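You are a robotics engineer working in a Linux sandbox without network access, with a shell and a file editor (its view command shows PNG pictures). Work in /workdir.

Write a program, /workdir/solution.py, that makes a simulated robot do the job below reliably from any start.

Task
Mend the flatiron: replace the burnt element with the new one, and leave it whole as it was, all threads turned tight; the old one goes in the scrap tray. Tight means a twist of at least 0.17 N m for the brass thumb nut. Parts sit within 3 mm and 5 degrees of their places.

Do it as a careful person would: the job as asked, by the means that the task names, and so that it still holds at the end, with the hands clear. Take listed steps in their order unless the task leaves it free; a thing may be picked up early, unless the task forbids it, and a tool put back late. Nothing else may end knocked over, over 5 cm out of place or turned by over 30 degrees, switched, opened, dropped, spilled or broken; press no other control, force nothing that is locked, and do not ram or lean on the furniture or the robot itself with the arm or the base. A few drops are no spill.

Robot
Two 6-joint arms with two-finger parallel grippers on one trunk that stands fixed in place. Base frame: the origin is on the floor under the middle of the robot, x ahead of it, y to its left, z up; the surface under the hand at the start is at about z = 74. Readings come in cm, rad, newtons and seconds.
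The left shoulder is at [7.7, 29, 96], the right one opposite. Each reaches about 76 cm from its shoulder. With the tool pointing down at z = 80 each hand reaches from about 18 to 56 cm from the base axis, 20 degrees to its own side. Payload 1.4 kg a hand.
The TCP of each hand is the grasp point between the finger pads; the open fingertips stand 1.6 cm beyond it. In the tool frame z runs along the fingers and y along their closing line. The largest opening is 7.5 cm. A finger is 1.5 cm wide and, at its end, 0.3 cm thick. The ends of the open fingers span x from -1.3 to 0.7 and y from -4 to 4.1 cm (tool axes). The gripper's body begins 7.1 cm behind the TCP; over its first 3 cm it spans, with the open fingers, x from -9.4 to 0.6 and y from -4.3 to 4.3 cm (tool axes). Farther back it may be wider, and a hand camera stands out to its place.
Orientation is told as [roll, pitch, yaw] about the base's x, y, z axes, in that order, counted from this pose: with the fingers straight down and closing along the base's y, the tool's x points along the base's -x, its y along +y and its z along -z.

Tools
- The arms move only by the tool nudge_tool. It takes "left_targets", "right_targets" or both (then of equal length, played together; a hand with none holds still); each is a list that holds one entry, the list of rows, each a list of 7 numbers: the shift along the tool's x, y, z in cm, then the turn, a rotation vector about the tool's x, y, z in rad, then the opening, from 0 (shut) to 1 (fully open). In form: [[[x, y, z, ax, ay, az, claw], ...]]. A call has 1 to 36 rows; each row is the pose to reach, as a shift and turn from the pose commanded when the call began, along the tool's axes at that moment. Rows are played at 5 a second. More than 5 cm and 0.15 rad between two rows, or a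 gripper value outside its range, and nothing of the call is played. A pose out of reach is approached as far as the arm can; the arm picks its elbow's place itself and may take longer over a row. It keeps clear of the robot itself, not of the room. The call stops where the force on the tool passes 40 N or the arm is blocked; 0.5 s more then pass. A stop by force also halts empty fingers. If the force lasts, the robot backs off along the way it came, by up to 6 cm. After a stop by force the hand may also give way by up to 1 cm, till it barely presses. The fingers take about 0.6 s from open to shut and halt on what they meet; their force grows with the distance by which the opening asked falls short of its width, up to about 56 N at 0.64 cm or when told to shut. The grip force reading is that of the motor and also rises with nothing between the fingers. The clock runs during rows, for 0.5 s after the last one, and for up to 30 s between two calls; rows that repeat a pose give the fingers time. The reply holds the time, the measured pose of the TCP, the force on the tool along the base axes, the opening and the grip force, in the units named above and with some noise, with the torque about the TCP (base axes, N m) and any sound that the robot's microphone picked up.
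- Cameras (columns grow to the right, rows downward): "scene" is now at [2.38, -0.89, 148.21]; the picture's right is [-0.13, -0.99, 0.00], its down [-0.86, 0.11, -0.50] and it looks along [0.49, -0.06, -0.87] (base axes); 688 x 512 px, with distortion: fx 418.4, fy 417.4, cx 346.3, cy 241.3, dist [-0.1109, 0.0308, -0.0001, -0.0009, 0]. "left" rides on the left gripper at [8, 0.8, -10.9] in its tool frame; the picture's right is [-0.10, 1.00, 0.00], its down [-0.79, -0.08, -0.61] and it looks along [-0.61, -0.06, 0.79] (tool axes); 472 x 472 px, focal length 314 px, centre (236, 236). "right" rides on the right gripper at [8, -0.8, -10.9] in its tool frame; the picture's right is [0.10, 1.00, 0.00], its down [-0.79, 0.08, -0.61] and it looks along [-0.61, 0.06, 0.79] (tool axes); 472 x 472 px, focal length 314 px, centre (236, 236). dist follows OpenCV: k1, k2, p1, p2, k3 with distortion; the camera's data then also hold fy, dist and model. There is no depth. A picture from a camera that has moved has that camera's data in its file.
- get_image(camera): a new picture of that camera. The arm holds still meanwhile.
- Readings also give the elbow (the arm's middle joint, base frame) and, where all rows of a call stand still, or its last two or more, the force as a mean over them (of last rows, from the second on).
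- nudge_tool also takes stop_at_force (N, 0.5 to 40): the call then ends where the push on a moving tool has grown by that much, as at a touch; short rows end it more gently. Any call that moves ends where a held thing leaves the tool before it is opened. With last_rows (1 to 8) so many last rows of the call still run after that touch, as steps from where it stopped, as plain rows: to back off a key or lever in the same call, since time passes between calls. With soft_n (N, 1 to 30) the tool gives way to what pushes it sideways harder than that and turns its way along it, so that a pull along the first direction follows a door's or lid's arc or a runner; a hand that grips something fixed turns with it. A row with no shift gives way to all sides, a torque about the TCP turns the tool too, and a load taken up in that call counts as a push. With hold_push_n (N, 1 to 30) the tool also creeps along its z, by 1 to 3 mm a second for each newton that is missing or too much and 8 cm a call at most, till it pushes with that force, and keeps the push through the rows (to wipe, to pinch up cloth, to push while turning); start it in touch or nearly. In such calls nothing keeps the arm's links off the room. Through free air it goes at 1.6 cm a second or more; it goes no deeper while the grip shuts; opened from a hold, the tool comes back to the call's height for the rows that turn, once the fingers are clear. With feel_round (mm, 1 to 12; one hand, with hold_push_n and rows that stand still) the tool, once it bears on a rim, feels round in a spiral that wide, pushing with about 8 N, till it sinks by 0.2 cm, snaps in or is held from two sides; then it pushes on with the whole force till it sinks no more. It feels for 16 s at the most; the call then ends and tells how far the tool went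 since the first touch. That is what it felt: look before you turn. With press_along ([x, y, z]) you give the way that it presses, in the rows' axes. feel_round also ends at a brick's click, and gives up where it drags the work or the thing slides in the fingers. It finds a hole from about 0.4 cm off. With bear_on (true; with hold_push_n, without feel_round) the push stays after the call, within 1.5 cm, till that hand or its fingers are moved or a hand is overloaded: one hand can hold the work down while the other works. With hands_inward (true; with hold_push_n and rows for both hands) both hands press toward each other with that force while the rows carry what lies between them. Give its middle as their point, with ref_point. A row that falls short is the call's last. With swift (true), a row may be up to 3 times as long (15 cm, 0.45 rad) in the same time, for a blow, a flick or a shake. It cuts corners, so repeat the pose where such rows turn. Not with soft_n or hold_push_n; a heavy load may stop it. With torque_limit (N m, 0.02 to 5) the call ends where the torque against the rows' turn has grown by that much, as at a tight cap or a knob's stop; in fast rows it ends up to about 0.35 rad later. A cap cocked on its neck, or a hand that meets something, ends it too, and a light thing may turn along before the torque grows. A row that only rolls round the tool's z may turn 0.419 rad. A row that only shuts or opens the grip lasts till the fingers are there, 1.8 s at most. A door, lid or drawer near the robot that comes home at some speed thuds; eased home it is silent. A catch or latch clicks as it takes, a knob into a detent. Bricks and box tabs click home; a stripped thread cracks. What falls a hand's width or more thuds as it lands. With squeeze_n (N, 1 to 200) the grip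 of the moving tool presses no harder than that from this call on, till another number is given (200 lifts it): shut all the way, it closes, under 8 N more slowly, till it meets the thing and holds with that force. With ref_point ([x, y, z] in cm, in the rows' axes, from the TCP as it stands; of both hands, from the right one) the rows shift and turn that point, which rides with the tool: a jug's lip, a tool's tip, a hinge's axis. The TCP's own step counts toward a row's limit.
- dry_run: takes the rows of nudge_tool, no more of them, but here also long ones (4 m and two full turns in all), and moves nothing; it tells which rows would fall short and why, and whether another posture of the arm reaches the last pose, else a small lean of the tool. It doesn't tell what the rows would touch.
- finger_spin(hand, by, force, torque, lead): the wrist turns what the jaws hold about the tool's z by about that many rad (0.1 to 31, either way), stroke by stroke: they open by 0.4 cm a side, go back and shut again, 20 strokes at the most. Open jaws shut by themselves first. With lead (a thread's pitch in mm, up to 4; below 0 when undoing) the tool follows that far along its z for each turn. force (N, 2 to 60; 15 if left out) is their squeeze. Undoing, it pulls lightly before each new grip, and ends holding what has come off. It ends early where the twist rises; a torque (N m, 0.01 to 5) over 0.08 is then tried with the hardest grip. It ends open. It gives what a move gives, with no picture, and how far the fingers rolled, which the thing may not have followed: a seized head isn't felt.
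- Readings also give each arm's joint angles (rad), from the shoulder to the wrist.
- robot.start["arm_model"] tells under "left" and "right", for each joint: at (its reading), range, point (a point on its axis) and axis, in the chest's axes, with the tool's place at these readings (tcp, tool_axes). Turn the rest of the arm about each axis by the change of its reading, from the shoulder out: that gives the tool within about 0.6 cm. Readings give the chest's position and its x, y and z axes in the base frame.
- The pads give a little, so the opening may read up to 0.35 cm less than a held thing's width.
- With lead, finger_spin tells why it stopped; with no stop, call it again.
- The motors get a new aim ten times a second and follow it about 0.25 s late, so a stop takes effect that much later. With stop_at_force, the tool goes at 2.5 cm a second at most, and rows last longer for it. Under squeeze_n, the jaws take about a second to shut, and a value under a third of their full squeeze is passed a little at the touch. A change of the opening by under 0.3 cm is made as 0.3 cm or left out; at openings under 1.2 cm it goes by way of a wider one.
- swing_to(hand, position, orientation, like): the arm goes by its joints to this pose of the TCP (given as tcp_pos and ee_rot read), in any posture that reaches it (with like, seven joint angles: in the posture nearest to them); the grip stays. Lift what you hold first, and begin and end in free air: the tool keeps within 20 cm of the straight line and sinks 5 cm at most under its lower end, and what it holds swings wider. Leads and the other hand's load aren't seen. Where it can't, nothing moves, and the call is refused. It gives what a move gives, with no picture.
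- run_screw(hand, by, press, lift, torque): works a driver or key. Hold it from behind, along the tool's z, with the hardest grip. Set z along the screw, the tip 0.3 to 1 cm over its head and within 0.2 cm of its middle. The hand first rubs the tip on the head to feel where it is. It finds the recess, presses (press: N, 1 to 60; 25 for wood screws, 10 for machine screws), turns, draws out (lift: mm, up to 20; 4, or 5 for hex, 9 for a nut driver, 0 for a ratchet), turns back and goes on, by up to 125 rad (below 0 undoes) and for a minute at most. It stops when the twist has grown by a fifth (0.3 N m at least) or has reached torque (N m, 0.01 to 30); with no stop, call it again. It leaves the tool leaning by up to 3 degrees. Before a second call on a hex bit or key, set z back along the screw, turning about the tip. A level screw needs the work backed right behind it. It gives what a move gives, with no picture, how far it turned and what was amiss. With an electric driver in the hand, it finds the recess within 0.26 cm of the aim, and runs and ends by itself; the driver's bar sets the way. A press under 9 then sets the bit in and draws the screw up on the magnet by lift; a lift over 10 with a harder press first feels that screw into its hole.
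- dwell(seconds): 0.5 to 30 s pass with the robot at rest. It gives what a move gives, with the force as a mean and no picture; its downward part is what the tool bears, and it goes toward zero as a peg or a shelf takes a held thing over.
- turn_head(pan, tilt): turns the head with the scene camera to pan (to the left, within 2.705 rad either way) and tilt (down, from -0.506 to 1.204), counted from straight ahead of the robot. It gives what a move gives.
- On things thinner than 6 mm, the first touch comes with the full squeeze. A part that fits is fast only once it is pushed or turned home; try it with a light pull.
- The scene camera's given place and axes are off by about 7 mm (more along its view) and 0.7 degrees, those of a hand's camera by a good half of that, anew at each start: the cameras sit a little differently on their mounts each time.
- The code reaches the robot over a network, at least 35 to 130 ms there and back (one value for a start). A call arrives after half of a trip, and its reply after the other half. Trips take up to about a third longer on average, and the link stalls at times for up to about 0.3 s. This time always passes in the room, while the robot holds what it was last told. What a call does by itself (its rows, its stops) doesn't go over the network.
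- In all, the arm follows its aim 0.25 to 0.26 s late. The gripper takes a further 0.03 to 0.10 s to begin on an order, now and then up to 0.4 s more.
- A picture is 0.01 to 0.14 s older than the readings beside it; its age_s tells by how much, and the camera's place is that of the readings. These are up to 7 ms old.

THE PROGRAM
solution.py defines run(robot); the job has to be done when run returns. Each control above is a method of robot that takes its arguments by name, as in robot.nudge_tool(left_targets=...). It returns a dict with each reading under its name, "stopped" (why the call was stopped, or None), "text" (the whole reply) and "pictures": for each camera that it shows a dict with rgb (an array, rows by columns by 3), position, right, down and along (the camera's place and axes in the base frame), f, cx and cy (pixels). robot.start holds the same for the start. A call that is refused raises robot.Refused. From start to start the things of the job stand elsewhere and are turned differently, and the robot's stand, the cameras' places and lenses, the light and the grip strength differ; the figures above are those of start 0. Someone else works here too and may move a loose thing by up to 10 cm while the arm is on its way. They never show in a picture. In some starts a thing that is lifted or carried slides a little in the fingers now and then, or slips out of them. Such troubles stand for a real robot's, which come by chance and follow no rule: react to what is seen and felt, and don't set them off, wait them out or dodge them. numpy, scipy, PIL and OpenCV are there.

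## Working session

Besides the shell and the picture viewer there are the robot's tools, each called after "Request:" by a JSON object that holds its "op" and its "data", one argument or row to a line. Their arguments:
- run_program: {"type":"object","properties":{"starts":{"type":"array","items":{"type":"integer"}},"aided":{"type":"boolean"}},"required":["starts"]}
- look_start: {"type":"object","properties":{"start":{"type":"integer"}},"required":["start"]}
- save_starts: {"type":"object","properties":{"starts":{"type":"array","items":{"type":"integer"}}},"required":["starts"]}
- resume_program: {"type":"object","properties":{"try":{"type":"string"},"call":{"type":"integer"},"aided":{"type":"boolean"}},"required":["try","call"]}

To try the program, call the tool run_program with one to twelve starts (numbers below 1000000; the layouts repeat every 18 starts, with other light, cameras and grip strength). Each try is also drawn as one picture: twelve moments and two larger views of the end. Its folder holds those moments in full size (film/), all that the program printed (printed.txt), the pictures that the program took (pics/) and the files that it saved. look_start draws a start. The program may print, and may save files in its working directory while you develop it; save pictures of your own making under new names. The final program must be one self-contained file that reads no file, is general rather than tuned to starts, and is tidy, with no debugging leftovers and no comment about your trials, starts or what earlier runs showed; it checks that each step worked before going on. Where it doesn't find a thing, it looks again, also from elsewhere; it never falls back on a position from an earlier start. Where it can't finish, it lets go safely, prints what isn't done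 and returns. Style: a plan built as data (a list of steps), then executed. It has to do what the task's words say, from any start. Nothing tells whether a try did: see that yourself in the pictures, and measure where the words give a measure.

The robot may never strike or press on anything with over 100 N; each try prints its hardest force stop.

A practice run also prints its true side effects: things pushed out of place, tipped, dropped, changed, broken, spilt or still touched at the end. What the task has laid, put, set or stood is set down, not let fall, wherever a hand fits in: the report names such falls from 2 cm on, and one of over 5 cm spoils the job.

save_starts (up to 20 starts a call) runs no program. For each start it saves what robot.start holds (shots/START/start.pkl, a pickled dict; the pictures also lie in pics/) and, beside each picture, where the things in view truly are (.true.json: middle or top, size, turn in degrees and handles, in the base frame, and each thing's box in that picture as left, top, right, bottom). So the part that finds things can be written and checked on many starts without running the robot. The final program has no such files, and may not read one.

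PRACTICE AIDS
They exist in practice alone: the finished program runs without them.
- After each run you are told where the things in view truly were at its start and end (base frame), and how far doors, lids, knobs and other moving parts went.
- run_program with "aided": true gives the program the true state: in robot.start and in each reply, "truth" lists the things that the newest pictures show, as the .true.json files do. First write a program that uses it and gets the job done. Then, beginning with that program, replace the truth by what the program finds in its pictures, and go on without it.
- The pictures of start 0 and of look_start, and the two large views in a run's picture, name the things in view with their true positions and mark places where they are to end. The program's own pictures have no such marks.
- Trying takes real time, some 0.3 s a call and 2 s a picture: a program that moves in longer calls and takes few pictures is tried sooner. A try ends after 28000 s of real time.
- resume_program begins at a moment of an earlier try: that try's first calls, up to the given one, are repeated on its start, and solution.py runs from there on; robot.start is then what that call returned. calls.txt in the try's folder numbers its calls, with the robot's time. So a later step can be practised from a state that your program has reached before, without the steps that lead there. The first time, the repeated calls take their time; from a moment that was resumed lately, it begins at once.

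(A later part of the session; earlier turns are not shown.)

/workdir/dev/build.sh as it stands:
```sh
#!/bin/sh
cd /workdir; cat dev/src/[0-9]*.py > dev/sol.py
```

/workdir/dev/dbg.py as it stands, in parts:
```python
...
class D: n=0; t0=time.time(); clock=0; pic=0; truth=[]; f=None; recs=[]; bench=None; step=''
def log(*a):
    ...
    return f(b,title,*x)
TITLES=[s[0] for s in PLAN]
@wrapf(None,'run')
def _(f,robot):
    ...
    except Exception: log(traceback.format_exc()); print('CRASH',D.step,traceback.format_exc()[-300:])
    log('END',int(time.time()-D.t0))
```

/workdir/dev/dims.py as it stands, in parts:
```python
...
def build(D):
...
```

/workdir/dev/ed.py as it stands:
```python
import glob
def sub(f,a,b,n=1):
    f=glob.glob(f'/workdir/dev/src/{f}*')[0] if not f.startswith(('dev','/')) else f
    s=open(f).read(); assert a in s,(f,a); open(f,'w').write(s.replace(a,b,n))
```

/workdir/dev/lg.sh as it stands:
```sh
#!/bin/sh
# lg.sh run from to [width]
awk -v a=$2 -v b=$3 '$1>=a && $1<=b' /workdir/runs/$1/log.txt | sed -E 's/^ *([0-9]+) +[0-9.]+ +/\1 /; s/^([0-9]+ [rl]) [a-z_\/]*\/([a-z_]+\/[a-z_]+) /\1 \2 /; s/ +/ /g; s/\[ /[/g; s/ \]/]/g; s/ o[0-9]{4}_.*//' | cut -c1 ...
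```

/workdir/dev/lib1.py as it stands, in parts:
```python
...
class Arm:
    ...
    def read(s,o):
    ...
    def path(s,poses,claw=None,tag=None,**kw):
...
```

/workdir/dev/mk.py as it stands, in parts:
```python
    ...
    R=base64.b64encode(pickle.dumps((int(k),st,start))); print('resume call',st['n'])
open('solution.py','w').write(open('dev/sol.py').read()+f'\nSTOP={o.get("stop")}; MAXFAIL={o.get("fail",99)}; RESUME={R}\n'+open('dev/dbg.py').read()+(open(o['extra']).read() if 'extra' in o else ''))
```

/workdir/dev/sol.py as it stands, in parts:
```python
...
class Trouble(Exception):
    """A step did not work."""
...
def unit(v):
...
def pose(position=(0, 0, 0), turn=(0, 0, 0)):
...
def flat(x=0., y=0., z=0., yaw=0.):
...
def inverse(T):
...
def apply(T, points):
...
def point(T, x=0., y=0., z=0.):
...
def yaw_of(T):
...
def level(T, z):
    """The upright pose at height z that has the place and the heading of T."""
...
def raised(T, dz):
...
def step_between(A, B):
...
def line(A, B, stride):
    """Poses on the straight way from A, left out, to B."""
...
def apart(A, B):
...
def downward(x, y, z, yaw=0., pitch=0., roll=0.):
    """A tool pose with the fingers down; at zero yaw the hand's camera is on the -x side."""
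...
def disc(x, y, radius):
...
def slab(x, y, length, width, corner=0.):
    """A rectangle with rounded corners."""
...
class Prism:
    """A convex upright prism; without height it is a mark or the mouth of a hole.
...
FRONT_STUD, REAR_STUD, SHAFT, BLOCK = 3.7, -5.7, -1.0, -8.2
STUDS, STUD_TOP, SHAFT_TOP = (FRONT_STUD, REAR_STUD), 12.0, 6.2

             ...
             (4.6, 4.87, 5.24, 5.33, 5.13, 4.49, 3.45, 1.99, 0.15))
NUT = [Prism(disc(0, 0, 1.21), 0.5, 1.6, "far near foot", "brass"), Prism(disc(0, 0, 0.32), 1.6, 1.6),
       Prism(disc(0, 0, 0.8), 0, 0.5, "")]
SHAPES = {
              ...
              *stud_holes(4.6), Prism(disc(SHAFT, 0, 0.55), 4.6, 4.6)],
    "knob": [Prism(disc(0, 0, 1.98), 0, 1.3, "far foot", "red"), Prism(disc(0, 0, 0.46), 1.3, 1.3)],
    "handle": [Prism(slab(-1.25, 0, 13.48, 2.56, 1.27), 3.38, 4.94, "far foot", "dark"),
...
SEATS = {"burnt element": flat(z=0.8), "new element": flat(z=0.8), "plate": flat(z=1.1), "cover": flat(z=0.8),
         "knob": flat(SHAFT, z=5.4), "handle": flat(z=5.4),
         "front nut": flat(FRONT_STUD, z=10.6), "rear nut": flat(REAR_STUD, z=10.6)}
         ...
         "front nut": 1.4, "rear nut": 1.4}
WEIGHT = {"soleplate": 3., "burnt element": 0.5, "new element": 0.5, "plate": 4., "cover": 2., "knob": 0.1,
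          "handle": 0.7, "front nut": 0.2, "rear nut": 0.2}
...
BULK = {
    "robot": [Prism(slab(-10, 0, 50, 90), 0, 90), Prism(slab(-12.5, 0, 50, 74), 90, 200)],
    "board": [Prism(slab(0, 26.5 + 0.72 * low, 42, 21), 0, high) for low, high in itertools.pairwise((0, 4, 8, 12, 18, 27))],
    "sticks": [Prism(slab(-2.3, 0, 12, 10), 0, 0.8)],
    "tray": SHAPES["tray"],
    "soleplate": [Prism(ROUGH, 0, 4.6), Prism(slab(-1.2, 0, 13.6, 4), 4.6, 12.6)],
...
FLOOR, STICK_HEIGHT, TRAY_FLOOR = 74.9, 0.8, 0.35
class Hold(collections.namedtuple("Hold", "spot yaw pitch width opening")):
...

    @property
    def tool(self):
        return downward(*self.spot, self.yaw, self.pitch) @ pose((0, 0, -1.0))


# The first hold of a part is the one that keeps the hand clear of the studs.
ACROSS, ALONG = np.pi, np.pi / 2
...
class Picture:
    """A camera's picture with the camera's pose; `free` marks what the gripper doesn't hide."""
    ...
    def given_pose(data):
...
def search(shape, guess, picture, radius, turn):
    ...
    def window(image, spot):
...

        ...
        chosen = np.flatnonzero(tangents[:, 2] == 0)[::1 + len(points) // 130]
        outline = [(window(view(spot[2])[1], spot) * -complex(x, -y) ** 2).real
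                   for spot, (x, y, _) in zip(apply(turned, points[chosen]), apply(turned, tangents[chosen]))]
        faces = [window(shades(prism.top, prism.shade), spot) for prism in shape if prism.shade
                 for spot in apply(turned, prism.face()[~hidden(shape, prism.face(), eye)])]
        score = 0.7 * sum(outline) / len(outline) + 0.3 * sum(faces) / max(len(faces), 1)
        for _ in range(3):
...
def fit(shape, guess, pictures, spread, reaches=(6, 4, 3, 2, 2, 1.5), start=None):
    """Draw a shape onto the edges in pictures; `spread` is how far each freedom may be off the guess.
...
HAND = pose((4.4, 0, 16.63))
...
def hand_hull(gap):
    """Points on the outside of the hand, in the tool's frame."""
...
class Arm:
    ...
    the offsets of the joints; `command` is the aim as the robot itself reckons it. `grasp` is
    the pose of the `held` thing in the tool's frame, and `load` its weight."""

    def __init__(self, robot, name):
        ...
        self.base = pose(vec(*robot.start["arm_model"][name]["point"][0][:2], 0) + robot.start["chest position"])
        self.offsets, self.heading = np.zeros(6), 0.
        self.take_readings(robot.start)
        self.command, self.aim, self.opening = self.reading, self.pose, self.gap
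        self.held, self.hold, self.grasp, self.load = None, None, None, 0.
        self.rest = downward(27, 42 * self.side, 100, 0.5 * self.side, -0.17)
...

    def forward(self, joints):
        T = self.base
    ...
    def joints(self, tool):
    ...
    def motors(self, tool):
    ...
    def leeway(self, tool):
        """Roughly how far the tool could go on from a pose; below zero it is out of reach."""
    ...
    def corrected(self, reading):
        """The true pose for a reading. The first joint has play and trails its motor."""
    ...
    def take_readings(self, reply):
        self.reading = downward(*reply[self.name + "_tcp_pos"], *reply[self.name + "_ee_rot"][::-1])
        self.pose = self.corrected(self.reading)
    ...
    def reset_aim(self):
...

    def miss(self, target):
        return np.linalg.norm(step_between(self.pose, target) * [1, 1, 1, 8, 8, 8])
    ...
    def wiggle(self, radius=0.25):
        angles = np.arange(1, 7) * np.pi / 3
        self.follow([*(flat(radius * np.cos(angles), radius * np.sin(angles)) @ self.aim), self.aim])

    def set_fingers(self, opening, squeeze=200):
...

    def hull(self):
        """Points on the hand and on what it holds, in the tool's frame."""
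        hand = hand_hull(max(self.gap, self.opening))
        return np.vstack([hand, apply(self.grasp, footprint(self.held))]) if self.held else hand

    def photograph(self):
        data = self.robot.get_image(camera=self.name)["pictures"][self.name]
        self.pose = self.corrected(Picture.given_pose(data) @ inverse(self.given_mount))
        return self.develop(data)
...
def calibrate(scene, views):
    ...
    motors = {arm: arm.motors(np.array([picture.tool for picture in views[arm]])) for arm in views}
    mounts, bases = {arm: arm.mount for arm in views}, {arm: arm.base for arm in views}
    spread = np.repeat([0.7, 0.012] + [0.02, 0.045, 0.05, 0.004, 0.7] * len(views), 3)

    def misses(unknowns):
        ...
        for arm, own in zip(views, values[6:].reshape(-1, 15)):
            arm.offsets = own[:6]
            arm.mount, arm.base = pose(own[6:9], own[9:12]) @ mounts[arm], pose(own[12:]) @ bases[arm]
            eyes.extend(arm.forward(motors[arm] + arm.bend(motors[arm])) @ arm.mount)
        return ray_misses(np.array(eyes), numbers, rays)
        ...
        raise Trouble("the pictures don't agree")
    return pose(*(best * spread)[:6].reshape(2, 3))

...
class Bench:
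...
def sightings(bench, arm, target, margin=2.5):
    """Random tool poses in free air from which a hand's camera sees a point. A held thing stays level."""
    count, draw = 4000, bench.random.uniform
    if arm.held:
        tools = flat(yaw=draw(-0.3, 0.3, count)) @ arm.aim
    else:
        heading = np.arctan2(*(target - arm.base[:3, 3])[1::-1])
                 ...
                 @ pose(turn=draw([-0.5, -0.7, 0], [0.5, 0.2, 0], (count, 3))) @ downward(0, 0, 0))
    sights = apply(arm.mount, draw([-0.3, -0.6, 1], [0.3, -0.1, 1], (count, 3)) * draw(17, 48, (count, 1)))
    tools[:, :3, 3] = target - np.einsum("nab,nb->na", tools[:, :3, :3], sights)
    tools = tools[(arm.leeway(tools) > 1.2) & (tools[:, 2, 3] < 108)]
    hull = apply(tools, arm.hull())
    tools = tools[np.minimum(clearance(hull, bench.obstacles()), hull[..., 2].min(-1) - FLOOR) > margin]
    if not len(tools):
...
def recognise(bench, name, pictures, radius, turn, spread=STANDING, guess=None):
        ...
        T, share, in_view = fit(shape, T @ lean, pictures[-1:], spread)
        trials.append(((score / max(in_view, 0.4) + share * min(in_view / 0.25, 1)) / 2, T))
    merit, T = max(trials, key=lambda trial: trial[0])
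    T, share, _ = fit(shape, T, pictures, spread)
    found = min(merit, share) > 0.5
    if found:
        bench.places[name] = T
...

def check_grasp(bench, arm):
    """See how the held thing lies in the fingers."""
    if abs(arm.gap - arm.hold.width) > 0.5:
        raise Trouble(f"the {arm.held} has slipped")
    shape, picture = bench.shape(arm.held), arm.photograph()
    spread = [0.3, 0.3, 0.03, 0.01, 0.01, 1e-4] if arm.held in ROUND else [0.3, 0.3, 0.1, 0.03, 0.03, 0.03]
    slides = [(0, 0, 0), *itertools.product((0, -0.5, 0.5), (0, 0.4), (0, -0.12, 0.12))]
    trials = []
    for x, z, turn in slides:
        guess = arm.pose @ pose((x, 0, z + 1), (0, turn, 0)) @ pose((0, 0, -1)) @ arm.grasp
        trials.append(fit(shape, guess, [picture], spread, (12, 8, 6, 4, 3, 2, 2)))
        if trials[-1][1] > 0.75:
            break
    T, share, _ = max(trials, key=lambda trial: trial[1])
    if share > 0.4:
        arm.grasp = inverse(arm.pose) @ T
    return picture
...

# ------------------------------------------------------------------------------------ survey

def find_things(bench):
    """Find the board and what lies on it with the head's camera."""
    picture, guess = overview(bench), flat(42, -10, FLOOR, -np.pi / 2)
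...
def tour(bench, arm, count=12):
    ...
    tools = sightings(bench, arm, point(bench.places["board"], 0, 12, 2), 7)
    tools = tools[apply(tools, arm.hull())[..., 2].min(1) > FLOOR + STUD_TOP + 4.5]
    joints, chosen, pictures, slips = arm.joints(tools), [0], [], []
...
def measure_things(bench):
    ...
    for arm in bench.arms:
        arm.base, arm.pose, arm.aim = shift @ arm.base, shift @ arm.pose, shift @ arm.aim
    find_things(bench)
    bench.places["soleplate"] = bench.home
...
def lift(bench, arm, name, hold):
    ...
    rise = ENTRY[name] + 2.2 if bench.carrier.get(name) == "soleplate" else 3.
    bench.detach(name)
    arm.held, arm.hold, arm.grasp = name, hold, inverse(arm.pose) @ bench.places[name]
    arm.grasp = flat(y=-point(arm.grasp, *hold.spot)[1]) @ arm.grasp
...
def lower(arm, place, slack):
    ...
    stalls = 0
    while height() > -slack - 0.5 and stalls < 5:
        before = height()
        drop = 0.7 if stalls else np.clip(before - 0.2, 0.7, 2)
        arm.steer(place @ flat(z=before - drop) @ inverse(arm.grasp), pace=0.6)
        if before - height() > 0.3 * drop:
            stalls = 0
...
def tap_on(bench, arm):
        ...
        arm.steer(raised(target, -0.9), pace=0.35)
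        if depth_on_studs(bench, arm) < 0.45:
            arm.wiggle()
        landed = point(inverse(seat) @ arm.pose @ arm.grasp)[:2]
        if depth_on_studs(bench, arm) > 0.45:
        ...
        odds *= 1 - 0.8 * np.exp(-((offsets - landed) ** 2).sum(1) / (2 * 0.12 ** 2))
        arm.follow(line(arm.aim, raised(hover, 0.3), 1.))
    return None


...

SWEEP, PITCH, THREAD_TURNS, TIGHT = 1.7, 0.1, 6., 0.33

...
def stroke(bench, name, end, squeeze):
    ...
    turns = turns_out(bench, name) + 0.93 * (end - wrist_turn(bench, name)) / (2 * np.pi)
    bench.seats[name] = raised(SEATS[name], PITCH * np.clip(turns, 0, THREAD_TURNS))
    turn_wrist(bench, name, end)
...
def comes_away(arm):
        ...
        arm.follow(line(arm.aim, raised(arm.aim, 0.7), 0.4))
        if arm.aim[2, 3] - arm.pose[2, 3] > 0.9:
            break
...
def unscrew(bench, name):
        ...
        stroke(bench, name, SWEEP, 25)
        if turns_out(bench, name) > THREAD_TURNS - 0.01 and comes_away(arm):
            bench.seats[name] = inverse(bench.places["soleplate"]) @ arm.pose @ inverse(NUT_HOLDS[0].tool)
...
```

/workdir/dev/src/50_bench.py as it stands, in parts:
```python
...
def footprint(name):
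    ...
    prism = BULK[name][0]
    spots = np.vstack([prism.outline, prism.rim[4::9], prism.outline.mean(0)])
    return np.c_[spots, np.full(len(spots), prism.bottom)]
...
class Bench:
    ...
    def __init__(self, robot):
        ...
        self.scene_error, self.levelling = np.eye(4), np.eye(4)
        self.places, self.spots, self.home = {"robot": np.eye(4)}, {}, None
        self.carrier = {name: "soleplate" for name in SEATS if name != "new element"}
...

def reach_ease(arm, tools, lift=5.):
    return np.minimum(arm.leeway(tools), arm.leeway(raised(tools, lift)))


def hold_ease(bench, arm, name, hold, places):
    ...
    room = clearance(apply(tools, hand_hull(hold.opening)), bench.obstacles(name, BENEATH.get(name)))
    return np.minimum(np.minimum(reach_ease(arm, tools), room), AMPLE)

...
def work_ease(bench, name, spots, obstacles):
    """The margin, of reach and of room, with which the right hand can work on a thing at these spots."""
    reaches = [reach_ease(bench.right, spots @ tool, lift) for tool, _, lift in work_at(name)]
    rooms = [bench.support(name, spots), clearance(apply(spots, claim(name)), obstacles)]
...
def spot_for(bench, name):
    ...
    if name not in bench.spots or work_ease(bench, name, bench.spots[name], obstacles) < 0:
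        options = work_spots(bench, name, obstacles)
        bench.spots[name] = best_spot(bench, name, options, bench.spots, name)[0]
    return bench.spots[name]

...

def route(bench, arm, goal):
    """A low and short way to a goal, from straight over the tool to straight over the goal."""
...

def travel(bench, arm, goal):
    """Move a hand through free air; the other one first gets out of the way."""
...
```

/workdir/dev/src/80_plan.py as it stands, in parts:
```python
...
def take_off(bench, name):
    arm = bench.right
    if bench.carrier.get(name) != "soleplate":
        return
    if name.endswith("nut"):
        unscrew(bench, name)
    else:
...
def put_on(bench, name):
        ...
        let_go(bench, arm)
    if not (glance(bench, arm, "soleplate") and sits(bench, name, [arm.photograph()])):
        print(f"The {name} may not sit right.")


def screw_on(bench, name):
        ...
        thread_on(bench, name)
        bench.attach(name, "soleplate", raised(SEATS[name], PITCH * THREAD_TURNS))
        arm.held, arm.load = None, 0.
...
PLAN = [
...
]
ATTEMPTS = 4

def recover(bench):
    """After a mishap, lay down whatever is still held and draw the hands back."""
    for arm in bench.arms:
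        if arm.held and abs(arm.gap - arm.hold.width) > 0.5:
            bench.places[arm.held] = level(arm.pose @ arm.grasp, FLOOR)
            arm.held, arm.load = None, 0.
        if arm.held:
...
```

```bash
cd /workdir && for s in 1 6 10; do n=$(grep "LOWER sole" runs/018_start$s/log.txt | head -1 | awk '{print $1}'); dev/lg.sh 018_start$s $((n-4)) $((n+2)) 170 | grep -v -E " T |GRASP"; done; grep -h "lower/steer" runs/018*/log.txt | sed -E 's/.*lag \[([^]]*)\].*F \[([^]]*)\].*/\1 \2/' | tr -d , | awk '$6<1.5{print $3}' | sort -n | awk '{a[NR]=$1} END{print a[1],a[int(NR/2)],a[int(NR*.9)],a[int(NR*.97)],a[NR]}'
```

```text
110 r lower/steer 3 [31.23 -19.85 86.17 y-123.5 t[0.3 -0.5]] lag [0.19 0.07 -0.12][-0. -0.9 0.8] F [0.7, 0.3, -12.4] tw 0.01 g 2.55 57.9
111 r lower/steer 2 [31.27 -19.82 85.48 y-124.0 t[-0.1 -0.7]] lag [0.26 0.08 -0.11][-0.2 -1.1 0.5] F [-0.2, -0.3, -12.9] tw 0.02 g 2.55 58.0
112 r lower/steer 2 [31.27 -19.84 85.08 y-123.9 t[-0.2 -0.6]] lag [0.32 0.06 0.19][-0.2 -1.2 0.4] F [0.6, 1.2, -9.1] tw -0.07 g 2.55 58.2
113 r lower/steer 2 [31.34 -19.81 85.05 y-123.9 t[-0.1 -0.5]] lag [0.46 0.08 0.86][-0.2 -1.4 0.3] F [1.6, 2.5, -4.5] tw -0.03 g 2.55 58.1
113 LOWER soleplate [-0.12 0.13 -0.49 y-0.1 t[0.2 -0.2]]
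114 r set_down/let_go 6 [31.32 -19.77 85.00 y-124.0 t[-0.2 -0.5]] lag [-0.02 0.04 -0.06][0. 0.2 -0.2] F [1.1, 1.3, -1.2] tw -0.03 g 2.55 57.7
115 r let_go/set_fingers 1 [31.33 -19.77 85.01 y-124.0 t[-0.2 -0.5]] lag [-0.01 0.04 -0.05][0. 0.2 -0.1] F [-0.1, 0.5, -1.8] tw 0.0 g 4.45 0.1
117 r lower/steer 3 [32.96 -22.64 86.65 y-111.9 t[0.8 -1.1]] lag [-0.21 0.33 -0.17][0.1 0.4 0.4] F [0.7, 0.1, -13.2] tw 0.01 g 2.52 55.1
118 r lower/steer 2 [33.05 -22.71 86.13 y-112.1 t[0.7 -1.]] lag [-0.18 0.26 0.01][0.3 -0. 0.2] F [0.1, -0.2, -13.5] tw -0.03 g 2.52 55.5
119 r lower/steer 2 [33.01 -22.74 85.46 y-112.0 t[0.2 -1.2]] lag [-0.19 0.17 0.04][0.2 0.1 0.2] F [1.2, 1.0, -10.8] tw -0.03 g 2.52 54.7
120 r lower/steer 2 [33.11 -22.72 85.39 y-112.1 t[0.4 -1.2]] lag [-0.1 0.1 0.67][0.1 0.1 0.] F [-0.2, 0.6, -7.7] tw -0.06 g 2.52 55.2
120 LOWER soleplate [0.04 0.12 -0.78 y-0.1 t[-0. -0.1]]
121 r set_down/let_go 6 [33.06 -22.66 85.32 y-112.1 t[0.1 -1.]] lag [-0.06 0.07 -0.07][0.2 0.2 -0.] F [0.1, 1.3, -2.2] tw -0.05 g 2.52 54.8
122 r let_go/set_fingers 1 [33.08 -22.67 85.32 y-112.1 t[0.2 -1.1]] lag [-0.03 0.05 -0.07][0.2 0.1 0.] F [0.5, -0.7, 0.1] tw 0.03 g 4.43 0.1
107 r travel/swing 13 [30.37 -20.25 87.19 y-164.4 t[0.7 0.3]] lag [0.18 0.39 -0.55][0.5 -0.4 0.6] F [1.0, 1.3, -13.9] tw 0.02 g 2.55 58.1
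109 r lower/steer 3 [30.35 -20.63 86.14 y-165.1 t[0.9 -0.2]] lag [0.36 0.33 -0.16][0.5 -1. 0.5] F [0.4, 0.0, -13.0] tw 0.0 g 2.55 57.6
110 r lower/steer 2 [30.32 -20.70 85.91 y-165.2 t[1. -0.2]] lag [0.49 0.28 0.3][0.6 -1.6 0.4] F [1.0, 0.7, -7.9] tw 0.01 g 2.55 58.8
111 r lower/steer 2 [30.39 -20.66 85.80 y-165.1 t[0.7 -0.3]] lag [0.7 0.26 0.89][0.6 -2. 0.3] F [0.5, 0.5, -4.5] tw -0.06 g 2.55 58.4
111 LOWER soleplate [-0.27 0.08 0.24 y-0.1 t[0.4 -0.1]]
112 r set_down/let_go 6 [30.58 -20.56 85.58 y-165.1 t[0.9 -0.1]] lag [0.19 0.1 -0.22][0.2 -0.2 -0.] F [3.2, 0.7, -3.7] tw -0.02 g 2.55 58.3
113 r let_go/set_fingers 1 [30.59 -20.56 85.54 y-165.1 t[0.9 -0.1]] lag [0.2 0.1 -0.26][0.2 -0.2 -0.] F [0.9, 0.1, -0.5] tw -0.04 g 4.45 0.0
-0.46 0.26 0.5 0.7 0.99
```

```bash
cd /workdir && cat > /tmp/e.py <<'EOF'
import sys; sys.path.insert(0,'/workdir/dev')
from ed import sub
# parts
sub('25','''NUT = [Prism(disc(0, 0, 1.21), 0.5, 1.6, "far near foot", "brass"), Prism(disc(0, 0, 0.32), 1.6, 1.6),
       Prism(disc(0, 0, 0.8), 0, 0.5, "")]''','''NUT = [Prism(disc(0, 0, 1.16), 1.45, 1.62, "far near", "brass"), Prism(disc(0, 0, 0.33), 1.62, 1.62),
       Prism(disc(0, 0, 1.2), 0.48, 1.45, "foot"), Prism(disc(0, 0, 0.8), 0, 0.48, "")]''')
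sub('25','''[Prism(disc(0, 0, 1.98), 0, 1.3, "far foot", "red"), Prism(disc(0, 0, 0.46), 1.3, 1.3)]''','''[Prism(disc(0, 0, 1.98), 0.07, 1.19, "far foot", "red"), Prism(disc(0, 0, 0.46), 1.19, 1.19)]''')
sub('25','''{"soleplate": 3., "burnt element": 0.5, "new element": 0.5, "plate": 4., "cover": 2.,''','''{"soleplate": 5., "burnt element": 0.5, "new element": 0.5, "plate": 4., "cover": 1.8,''')
sub('25','''[Prism(slab(0, 26.5 + 0.72 * low, 42, 21), 0, high) for low, high in itertools.pairwise((0, 4, 8, 12, 18, 27))],''','''[Prism(slab(0, 27 + 0.58 * low, 42, 21), 0, high)
              for low, high in itertools.pairwise((0, 3, 7, 10, 14, 18, 27))],''')
# vision memory
sub('30','''        outline = [(window(view(spot[2])[1], spot) * -complex(x, -y) ** 2).real
                   for spot, (x, y, _) in zip(apply(turned, points[chosen]), apply(turned, tangents[chosen]))]
''','''        outline = sum(window(view(spot[2])[1], spot) * -complex(x, -y) ** 2
                      for spot, (x, y, _) in zip(apply(turned, points[chosen]), apply(turned, tangents[chosen])))
''')
sub('30','0.7 * sum(outline) / len(outline)','0.7 * outline.real / len(chosen)')
# arm frame
sub('40','''        self.offsets, self.heading = np.zeros(6), 0.
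''','''        self.frame, self.offsets, self.heading = np.eye(4), np.zeros(6), 0.
''')
sub('40','''        self.reading = downward(*reply''','''        self.reading = self.frame @ downward(*reply''')
sub('40','''    def forward(self, joints):''','''    def shift(self, T):
        """Correct the place at which the whole arm is taken to stand."""
        self.frame, self.base, self.command = T @ np.array([self.frame, self.base, self.command])
        self.take_readings(self.reply)
        self.aim = self.pose

    def forward(self, joints):''')
sub('40','''        self.pose = self.corrected(Picture.given_pose(data) @ inverse(self.given_mount))''','''        self.pose = self.corrected(self.frame @ Picture.given_pose(data) @ inverse(self.given_mount))''')
sub('40','''        angles = np.arange(1, 7) * np.pi / 3
        self.follow([*(flat(radius * np.cos(angles), radius * np.sin(angles)) @ self.aim), self.aim])
''','''        """Go round in a small circle while pressing only lightly."""
        angles, relief = np.arange(1, 8) * np.pi / 3, max(self.pressure - 0.55, 0)
        circle = flat(radius * np.cos(angles), radius * np.sin(angles), relief) @ self.aim
        self.follow([*circle, raised(self.aim, max(relief - 0.6, 0))])
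''')
sub('40','''    def miss(self, target):''','''    @property
    def pressure(self):
        """How far the aim lies below the tool; each cm is about 7 N."""
        return self.pose[2, 3] - self.aim[2, 3]

    def miss(self, target):''')
sub('40','''    def hull(self):
        """Points on the hand and on what it holds, in the tool's frame."""
        hand = hand_hull(max(self.gap, self.opening))
        return np.vstack([hand, apply(self.grasp, footprint(self.held))]) if self.held else hand
''','''    def wrist(self, tools):
        """Points on the motor that stands out ahead of the wrist."""
        middle, along = point(tools, *-point(HAND)), tools[..., :3, 2]
        across = unit(np.cross([0, 0, 1], middle - point(self.base)))
        return np.stack([middle + 10 * np.cross(along, across) + 3.5 * rim for rim in (along, across, -across)], -2)

    def hull(self, tools):
        """Points on the wrist, the hand and what it holds, for each of these poses."""
        points = [hand_hull(max(self.gap, self.opening))]
        if self.held:
            points.append(apply(self.grasp, footprint(self.held)))
        return np.concatenate([self.wrist(tools), apply(tools, np.vstack(points))], -2)
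''')
sub('40','''self.held, self.hold, self.grasp, self.load = None, None, None, 0.''','''self.held, self.hold, self.grasp, self.origin, self.load = None, None, None, None, 0.''')
sub('40','''the pose of the `held` thing in the tool's frame, and `load` its weight."""''','''the pose of the `held` thing in the tool's frame, `load` its weight and `origin` where it lay."""''')
sub('45','''    mounts, bases = {arm: arm.mount for arm in views}, {arm: arm.base for arm in views}
''','''    mounts = {arm: arm.mount for arm in views}
''')
sub('45','''            arm.offsets = own[:6]
            arm.mount, arm.base = pose(own[6:9], own[9:12]) @ mounts[arm], pose(own[12:]) @ bases[arm]
            eyes.extend(arm.forward(''','''            arm.offsets, arm.mount = own[:6], pose(own[6:9], own[9:12]) @ mounts[arm]
            eyes.extend(pose(own[12:]) @ arm.forward(''')
sub('45','''    return pose(*(best * spread)[:6]''','''    for arm, own in zip(views, (best * spread)[6:].reshape(-1, 15)):
        arm.shift(pose(own[12:]))
    return pose(*(best * spread)[:6]''')
sub('60','''    for arm in bench.arms:
        arm.take_readings(arm.reply)
        arm.aim = arm.pose
''','')
sub('60','''        arm.base, arm.pose, arm.aim = shift @ arm.base, shift @ arm.pose, shift @ arm.aim
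''','''        arm.shift(shift)
''')
# bench
sub('50','''[prism.outline, prism.rim[4::9], prism.outline.mean(0)])''','''[prism.outline, prism.rim[4::9], 0.35 * prism.rim[::16] + 0.65 * prism.rim.mean(0)])''')
sub('50','''def reach_ease(arm, tools, lift=5.):
    return np.minimum(arm.leeway(tools), arm.leeway(raised(tools, lift)))
''','''def reach_ease(bench, arm, tools, lift=5.):
    wrist_room = clearance(apply(inverse(bench.places["board"]), arm.wrist(tools)), BULK["board"])
    return np.min([arm.leeway(tools), arm.leeway(raised(tools, lift)), wrist_room], axis=0)
''')
sub('50','reach_ease(arm, tools), room','reach_ease(bench, arm, tools), room')
sub('50','reach_ease(bench.right,','reach_ease(bench, bench.right,')
sub('50','''        options = work_spots(bench, name, obstacles)
        bench.spots[name] = best_spot(bench, name, options, bench.spots, name)[0]
''','''        bench.spots[name] = best_spot(bench, name, work_spots(bench, name, obstacles), bench.spots, name)[0]
''')
s=open('/workdir/dev/src/50_bench.py').read(); a=s.index('def route('); b=s.index('def travel(')
s=s[:a]+'''def straight_way(arm, goal):
    """Poses on the straight line to a goal; the hand turns the way round that its joints allow."""
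    headings = np.unwrap(yaw_of(arm.forward(np.linspace(arm.joints(arm.aim), arm.joints(goal), 41))))
    turn = headings[-1] - headings[0]
    lean = step_between(arm.aim, flat(yaw=-turn) @ goal)[3:]
    way = flat(yaw=np.linspace(0, turn, 41)) @ pose(turn=np.linspace(0, lean, 41)) @ arm.aim
    way[:, :3, 3] = np.linspace(point(arm.aim), point(goal), 41)
    return way


def route(bench, arm, goal):
    """A low and short way from straight over the tool to straight over a goal. Loads stay over the board."""
    direct, early = straight_way(arm, goal), np.interp(np.arange(41), [0, 8, 32], [0, 1, 0])[:, None]
    ways = []
    for size in np.linspace(0, 9, 40):
        first, last = detours = bench.random.normal(0, size, (2, 3)) * [1, 1, 0] * bench.random.integers(0, 2, (2, 1))
        way = pose(early * first + early[::-1] * last) @ direct
        lift = np.pad(needed_lift(bench, arm.hull(way)), 1)
        lift = np.max([lift[:-2], lift[1:-1], lift[2:]], axis=0)
        way = raised(way, np.minimum(np.maximum.accumulate(lift), np.maximum.accumulate(lift[::-1])[::-1]))
        strain = max(0.2 - arm.leeway(way).min(), 0)
        overhang = max(1 - bench.support(arm.held, way @ arm.grasp).min(), 0) if arm.held else 0
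        ways.append((way[:, 2, 3].mean() + 0.3 * np.linalg.norm(detours, axis=1).sum() + 10 * strain + overhang, way))
        if strain + overhang == 0 and lift.max() < max(lift[0], lift[-1], 4) + 1:
            break
    way = min(ways, key=lambda entry: entry[0])[1]
    if arm.leeway(way).min() < -2 or arm.leeway(goal) < -0.5:
        raise Trouble(f"the {arm.name} hand has no free way")
    return way


'''+s[b:]
open('/workdir/dev/src/50_bench.py','w').write(s)
# looking
sub('60','''from which a hand's camera sees a point. A held thing stays level."""''','''from which a hand's camera sees a point. A held thing only goes aside."""''')
sub('60','''        tools = flat(yaw=draw(-0.3, 0.3, count)) @ arm.aim
''','''        tools = pose(draw([-13, -13, 0], [13, 13, 1], (count // 8, 3))) @ arm.aim
''')
sub('60','''    sights = apply(arm.mount, draw([-0.3, -0.6, 1], [0.3, -0.1, 1], (count, 3)) * draw(17, 48, (count, 1)))
    tools[:, :3, 3] = target - np.einsum("nab,nb->na", tools[:, :3, :3], sights)
    tools = tools[(arm.leeway(tools) > 1.2) & (tools[:, 2, 3] < 108)]
    hull = apply(tools, arm.hull())
''','''        sights = apply(arm.mount, draw([-0.3, -0.6, 1], [0.3, -0.1, 1], (count, 3)) * draw(17, 48, (count, 1)))
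        tools[:, :3, 3] = target - np.einsum("nab,nb->na", tools[:, :3, :3], sights)
    tools = tools[(arm.leeway(tools) > 1) & (tools[:, 2, 3] < 108)]
    hull = arm.hull(tools)
''')
sub('60','apply(tools, arm.hull())[..., 2]','arm.hull(tools)[..., 2]')
sub('60','''        trials.append(((score / max(in_view, 0.4) + share * min(in_view / 0.25, 1)) / 2, T))
''','''        taken = radius > 5 and any(apart(T, bench.places[other]) < 2 for other in (*SEATS, "soleplate")
                                   if other in bench.places and other != name)
        trials.append((0 if taken else (score / max(in_view, 0.4) + share * min(in_view / 0.25, 1)) / 2, T))
''')
sub('60','''    found = min(merit, share) > 0.5
''','''    found = min(merit, share) > (0.35 if name == "board" else 0.5)
''')
sub('60','''        trials.append(fit(shape, guess, [picture], spread, (12, 8, 6, 4, 3, 2, 2)))
        if trials[-1][1] > 0.75:
            break
    T, share, _ = max(trials, key=lambda trial: trial[1])
    if share > 0.4:
''','''        T, share, _ = fit(shape, guess, [picture], spread, (12, 8, 6, 4, 3, 2, 2))
        trials.append((share - 0.12 * bool(trials), T))
        if trials[-1][0] > 0.72:
            break
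    share, T = max(trials, key=lambda trial: trial[0])
    if share > 0.4:
''')
sub('60','''    slides = [(0, 0, 0), *itertools.product((0, -0.5, 0.5), (0, 0.4), (0, -0.12, 0.12))]
    trials = []
    for x, z, turn in slides:
''','''    trials = []
    for x, z, turn in itertools.product((0, -0.5, 0.5), (0, 0.4), (0, -0.1, 0.1)):
''')
sub('60','''

# ------------------------------------------------------------------------------------ survey
''','''

def find_fallen(bench, arm, name):
    """A part that slips over the studs falls into its seat; else it lies on the board."""
    lying = bench.places[name]
    if name in SEATS and apart(lying, bench.places["soleplate"] @ SEATS[name]) < 3:
        pictures = views(bench, arm, "soleplate", 2, 1.5)
        bench.attach(name, "soleplate", raised(SEATS[name], THREAD * name.endswith("nut")))
        if recognise(bench, "soleplate", pictures, 4, 0.2) and sits(bench, name, pictures):
            for rider in bench.riders(name):
                bench.attach(rider, "soleplate", SEATS[rider])
            return
        bench.detach(name)
        bench.places[name] = lying
    locate(bench, arm, name)


# ------------------------------------------------------------------------------------ survey
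''')
sub('25','''STUDS, STUD_TOP, SHAFT_TOP = (FRONT_STUD, REAR_STUD), 12.0, 6.2''','''STUDS, STUD_TOP, THREAD, PITCH = (FRONT_STUD, REAR_STUD), 12.0, 0.6, 0.1''')
sub('70','''SWEEP, PITCH, THREAD_TURNS, TIGHT = 1.7, 0.1, 6., 0.33''','''SWEEP, TIGHT = 1.7, 0.33''')
sub('70','''PITCH * np.clip(turns, 0, THREAD_TURNS))''','''np.clip(PITCH * turns, 0, THREAD))''')
sub('70','''> THREAD_TURNS - 0.01''','''> THREAD / PITCH - 0.01''')
sub('80','''PITCH * THREAD_TURNS''','''THREAD''')
sub('70','''    bench.detach(name)
    arm.held,''','''    arm.origin = bench.places.get(name)
    bench.detach(name)
    arm.held,''')
sub('70','''and stalls < 5:''','''and stalls < 6:''')
sub('70','''np.clip(before - 0.2, 0.7, 2)''','''np.clip(before - 0.2, 0.7, 1.6)''')
sub('70','''        if before - height() > 0.3 * drop:''','''        if before - height() > 0.3 * drop and arm.pressure < 0.95:''')
sub('70','''        if depth_on_studs(bench, arm) < 0.45:
            arm.wiggle()
''','''        check_grasp(bench, arm)
        if depth_on_studs(bench, arm) < 0.45:
            arm.wiggle()
            check_grasp(bench, arm)
''')
sub('70','''        arm.follow(line(arm.aim, raised(hover, 0.3), 1.))
''','''        arm.follow(line(arm.aim, raised(hover, 0.3), 1.))
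        check_grasp(bench, arm)
''')
sub('70','''        if arm.aim[2, 3] - arm.pose[2, 3] > 0.9:''','''        if arm.pressure < -0.9:''')
# plan
sub('80','''    if bench.carrier.get(name) != "soleplate":
        return
    if name.endswith("nut"):
''','''    if bench.root(name) == "plate" != name:
        return
    if name not in bench.carrier:
        return carry(bench, name, spot_for(bench, name))
    if name.endswith("nut"):
''')
sub('80','''    if not (glance(bench, arm, "soleplate") and sits(bench, name, [arm.photograph()])):
        print(f"The {name} may not sit right.")
''','''        pictures = [snapshot(bench, arm)]
    else:
        pictures = views(bench, arm, "soleplate", 2, 1.5)
    if not (recognise(bench, "soleplate", pictures, 1.5, 0.12) and sits(bench, name, pictures)):
        raise Trouble(f"the {name} doesn't sit right")
''')
s=open('/workdir/dev/src/80_plan.py').read(); a=s.index('ATTEMPTS = 4')
s=s[:a]+'''ATTEMPTS = 6


def free_hand(bench, arm):
    """Put back whatever a hand still holds; what has slipped out of it is noted as fallen."""
    name = arm.held
    if name and abs(arm.gap - arm.hold.width) < 0.5:
        if name in SEATS and apart(arm.pose @ arm.grasp, bench.places["soleplate"] @ SEATS[name]) < 1.5:
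            arm.glide(raised(arm.pose, max(depth_on_studs(bench, arm) + 2.2, 0)), 0.6)
        place, arm.origin = arm.origin, None
        set_down(bench, arm, spot_for(bench, name) if place is None else place)
    elif name:
        bench.places[name], bench.fallen = level(arm.pose @ arm.grasp, FLOOR), (arm, name)
        arm.held, arm.load = None, 0.
    if arm.opening == 0:
        arm.set_fingers(arm.gap + 1.3)


def recover(bench):
    """After a mishap, free the hands, draw them back and find what has fallen."""
    for arm in bench.arms:
        free_hand(bench, arm)
    withdraw(bench)
    for arm in bench.arms:
        arm.reset_aim()
    if bench.fallen:
        find_fallen(bench, *bench.fallen)
        bench.fallen = None


def give_up(bench):
    for arm in bench.arms:
        free_hand(bench, arm)
    withdraw(bench)


def carry_out(bench, title, action, *arguments):
    for attempt in range(ATTEMPTS):
        try:
            if attempt and action is not give_up:
                recover(bench)
            action(bench, *arguments)
            return True
        except (Trouble, bench.robot.Refused) as trouble:
            print(f"Couldn't {title}: {trouble}.")
    return False


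def run(robot):
    bench = Bench(robot)
    for number, step in enumerate(PLAN):
        if not carry_out(bench, *step):
            carry_out(bench, "let go safely", give_up)
            print("Not done: " + "; ".join(title for title, *_ in PLAN[number:]) + ".")
            return
    print("The iron is mended.")
'''
open('/workdir/dev/src/80_plan.py','w').write(s)
sub('50','''self.places, self.spots, self.home = {"robot": np.eye(4)}, {}, None''','''self.places, self.spots, self.home, self.fallen = {"robot": np.eye(4)}, {}, None, None''')
sub('dev/dbg.py','TITLES=[s[0] for s in PLAN]','TITLES=[s[0] for s in PLAN]+["let go safely"]')
sub('dev/dbg.py',"log('END',int(time.time()-D.t0))","import resource; log('END',int(time.time()-D.t0),resource.getrusage(0).ru_maxrss//1000,'MB cpu',int(time.process_time()))")
EOF
python /tmp/e.py && sh dev/build.sh && cat > dev/mock.sh <<'EOF'
#!/bin/sh
cd /workdir; sh dev/build.sh; export OMP_NUM_THREADS=1; python dev/t8.py 0 1 2 3 4 5 6 7 8 > /tmp/m1 2>&1 & python dev/t8.py 9 10 11 12 13 14 15 16 17 > /tmp/m2 2>&1; wait; cat /tmp/m1 /tmp/m2 | sed 's/\(fron\|rear\):r[-0-9./]* *//g' | cut -c1-200
EOF
sh dev/mock.sh
```

```text
0 942 645 arr 4s 2 2.3 [296, 746, 925, 157] iron [ 26.1 -39.2] -120 sole:r3.1/-0.25 burn:l0.0/0 sole:r3.1/-0.25
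1 937 643 arr 3s 1 2.1 [300, 852, 905, 119] iron [ 32.5 -43.9] -144 sole:r3.1/0 burn:l0.0/-0.25 sole:r3.1/0
2 933 648 arr 3s 1 2.2 [297, 760, 926, 157] iron [ 30.1 -27.8] -124 sole:r3.1/-0.25 burn:l-1.6/-0.25 sole:r3.1/-0.25
3 934 645 arr 6s 4 2.3 [272, 864, 1051, 143] iron [ 34.2 -21.4] -110 sole:r3.1/-0.25 burn:l1.6/-0.7 sole:r3.1/-0.25
4 941 647 arr 5s 3 2.2 [300, 829, 1046, 198] iron [ 35.3 -28.6] -110 sole:r3.1/-0.25 burn:l0.0/0 sole:r3.1/-0.25
5 956 660 arr 21s 16 1.9 [218, 915, 1090, 116] iron [ 37.  -31.6] -122 sole:r3.1/0 burn:r3.1/-0.5 burn:l1.6/-0.5 sole:r3.1/0
6 934 643 arr 3s 1 2.2 [300, 942, 955, 131] iron [ 35.5 -36.7] -137 sole:r3.1/0 burn:l0.0/0 sole:r3.1/0
7 905 619 arr 23s 16 1.8 [207, 923, 1078, 152] iron [ 36.9 -31.6] -113 sole:r0.0/0 new :r1.6/-0.25 !! scrap the burnt element: the left hand has no free way
8 948 646 arr 4s 2 2.4 [248, 782, 1001, 216] iron [ 26.6 -33.1] -95 sole:r3.1/-0.5 burn:l0.0/0.25 sole:r3.1/-0.5
9 919 647 arr 3s 1 2.1 [288, 778, 862, 155] iron [ 26.2 -27.9] -107 sole:r3.1/0 burn:l3.1/0 sole:r3.1/0
10 925 643 arr 3s 1 2.4 [300, 684, 786, 145] iron [ 28.  -27.7] -101 sole:r3.1/0 burn:l-1.6/-0.7 sole:r3.1/0
11 933 645 arr 3s 1 2.3 [300, 757, 823, 108] iron [ 26.2 -31.3] -98 sole:r3.1/0 burn:l1.6/-0.5 sole:r3.1/0
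12 930 645 arr 3s 1 2.3 [292, 836, 1047, 134] iron [ 29.4 -28.3] -109 sole:r3.1/-0.25 burn:l3.1/0 sole:r3.1/-0.25
13 952 660 arr 4s 2 2.3 [286, 816, 934, 125] iron [ 26.6 -27.5] -110 sole:r3.1/0 burn:r0.0/0.5 burn:l1.6/0 sole:r3.1/0
14 958 667 arr 19s 16 1.3 [136, 578, 772, 85] iron [ 27.4 -17.1] -83 sole:r3.1/-0.25 burn:l1.6/-0.25 burn:r0.0/-0.7 sole:r3.1/-0.25
15 937 646 arr 3s 1 2.2 [277, 857, 982, 200] iron [ 31.4 -36.7] -143 sole:r3.1/-0.5 burn:l3.1/0 sole:r3.1/-0.5
16 924 643 arr 2s 1 2.5 [285, 866, 908, 152] iron [ 30.2 -29.4] -91 sole:r3.1/0 burn:l0.0/0 sole:r3.1/0
17 990 680 arr 23s 16 1.2 [98, 883, 1131, 120] iron [ 39.6 -26.8] -114 sole:r3.1/-0.25 new :r1.6/-0.5 burn:r1.6/-0.25 burn:l1.6/-0.5 sole:r3.1/-0.25
```

```bash
cd /workdir && cat > /tmp/a.py <<'EOF'
import sys; sys.path.insert(0,'/workdir/dev')
import t8,sol; from sol import *
r=sol.route
def rt(b,a,g):
    try: return r(b,a,g)
    except Trouble:
        d=straight_way(a,g); print(point(a.aim),point(g),a.held); print(a.leeway(d)); print(needed_lift(b,a.hull(d))); print(a.motors(d)[::8]); print({n:T[:2,3] for n,T in b.places.items()}); raise
sol.route=rt; t8.main(7)
EOF
OMP_NUM_THREADS=1 python /tmp/a.py | cut -c1-400
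```

```text
[53.2 15.9 92.1] [49.7 11.2 91.4] None
[ 1.9  1.5  1.2  0.9  0.5  0.2 -0.3 -2.4 -2.4 -2.4 -2.4 -2.4 -2.4 -2.4 -2.4 -2.4 -2.4 -2.4 -2.4 -2.4 -2.4 -2.4 -2.4 -2.4 -2.4 -2.4 -2.4 -2.4 -2.4 -2.4 -2.4 -1.7  0.   0.3  0.6  1.   1.3  1.7  2.
  2.4  2.8]
[0. 0. 0. 0. 0. 0. 0. 0. 0. 0. 0. 0. 0. 0. 0. 0. 0. 0. 0. 0. 0. 0. 0. 0. 0. 0. 0. 0. 0. 0. 0. 0. 0. 0. 0. 0. 0. 0. 0. 0. 0.]
[[-0.4  0.9  0.6  1.5 -0.2  1. ]
 [-0.4  1.2  0.   1.9 -0.1  0.8]
 [-0.4  1.2  0.   1.9 -0.   0.5]
 [-0.4  1.2  0.   1.9  0.1  0.2]
 [-0.3  1.1  0.2  1.7  0.1 -0. ]
 [-0.3  0.8  0.7  1.4  0.2 -0.3]]
{'robot': array([0., 0.]), 'board': array([ 48.3, -17.6]), 'soleplate': array([ 36.9, -31.6]), 'tray': array([57.2, 11.4]), 'sticks': array([ 58.3, -47.9]), 'burnt element': array([ 44.5, -12.7])}
7 905 619 arr 23s 16 1.8 [207, 923, 1078, 152] iron [ 36.9 -31.6] -113 sole:r0.0/0 new :r1.6/-0.25 !! scrap the burnt element: the left hand has no free way
```

```bash
cd /workdir && cat > /tmp/e.py <<'EOF'
import sys; sys.path.insert(0,'/workdir/dev')
from ed import sub
sub('50','''def straight_way(arm, goal):
    """Poses on the straight line to a goal; the hand turns the way round that its joints allow."""
    headings = np.unwrap(yaw_of(arm.forward(np.linspace(arm.joints(arm.aim), arm.joints(goal), 41))))
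''','''def direct_ways(arm, goal):
    """Poses on the straight line to a goal, and on the curve along which the joints turn evenly."""
    curve = arm.forward(np.linspace(arm.joints(arm.aim), arm.joints(goal), 41))
    headings = np.unwrap(yaw_of(curve))
''')
sub('50','''    way = flat(yaw=np.linspace(0, turn, 41)) @ pose(turn=np.linspace(0, lean, 41)) @ arm.aim
    way[:, :3, 3] = np.linspace(point(arm.aim), point(goal), 41)
    return way
''','''    straight = flat(yaw=np.linspace(0, turn, 41)) @ pose(turn=np.linspace(0, lean, 41)) @ arm.aim
    straight[:, :3, 3] = np.linspace(point(arm.aim), point(goal), 41)
    return straight, curve
''')
sub('50','''    direct, early = straight_way(arm, goal), np.interp(np.arange(41), [0, 8, 32], [0, 1, 0])[:, None]
    ways = []
    for size in np.linspace(0, 9, 40):
''','''    ways, early = [], np.interp(np.arange(41), [0, 8, 32], [0, 1, 0])[:, None]
    for size, direct in itertools.product(np.linspace(0, 9, 25), direct_ways(arm, goal)):
''')
sub('70','''        arm, hold = grips(bench, name)[ease.argmax()]''','''        arm, hold = grips(bench, name)[np.argmax(ease + bench.random.normal(0, 0.08, len(ease)))]''')
EOF
python /tmp/e.py && sh dev/mock.sh | grep -E '!!|^7 |Error'; python dev/mk.py fail=9
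```

```text
7 960 658 arr 22s 16 1.8 [207, 923, 1078, 152] iron [ 36.9 -31.6] -113 sole:r0.0/0 new :r1.6/-0.25 burn:l-1.6/-0.7 sole:r0.0/0
```

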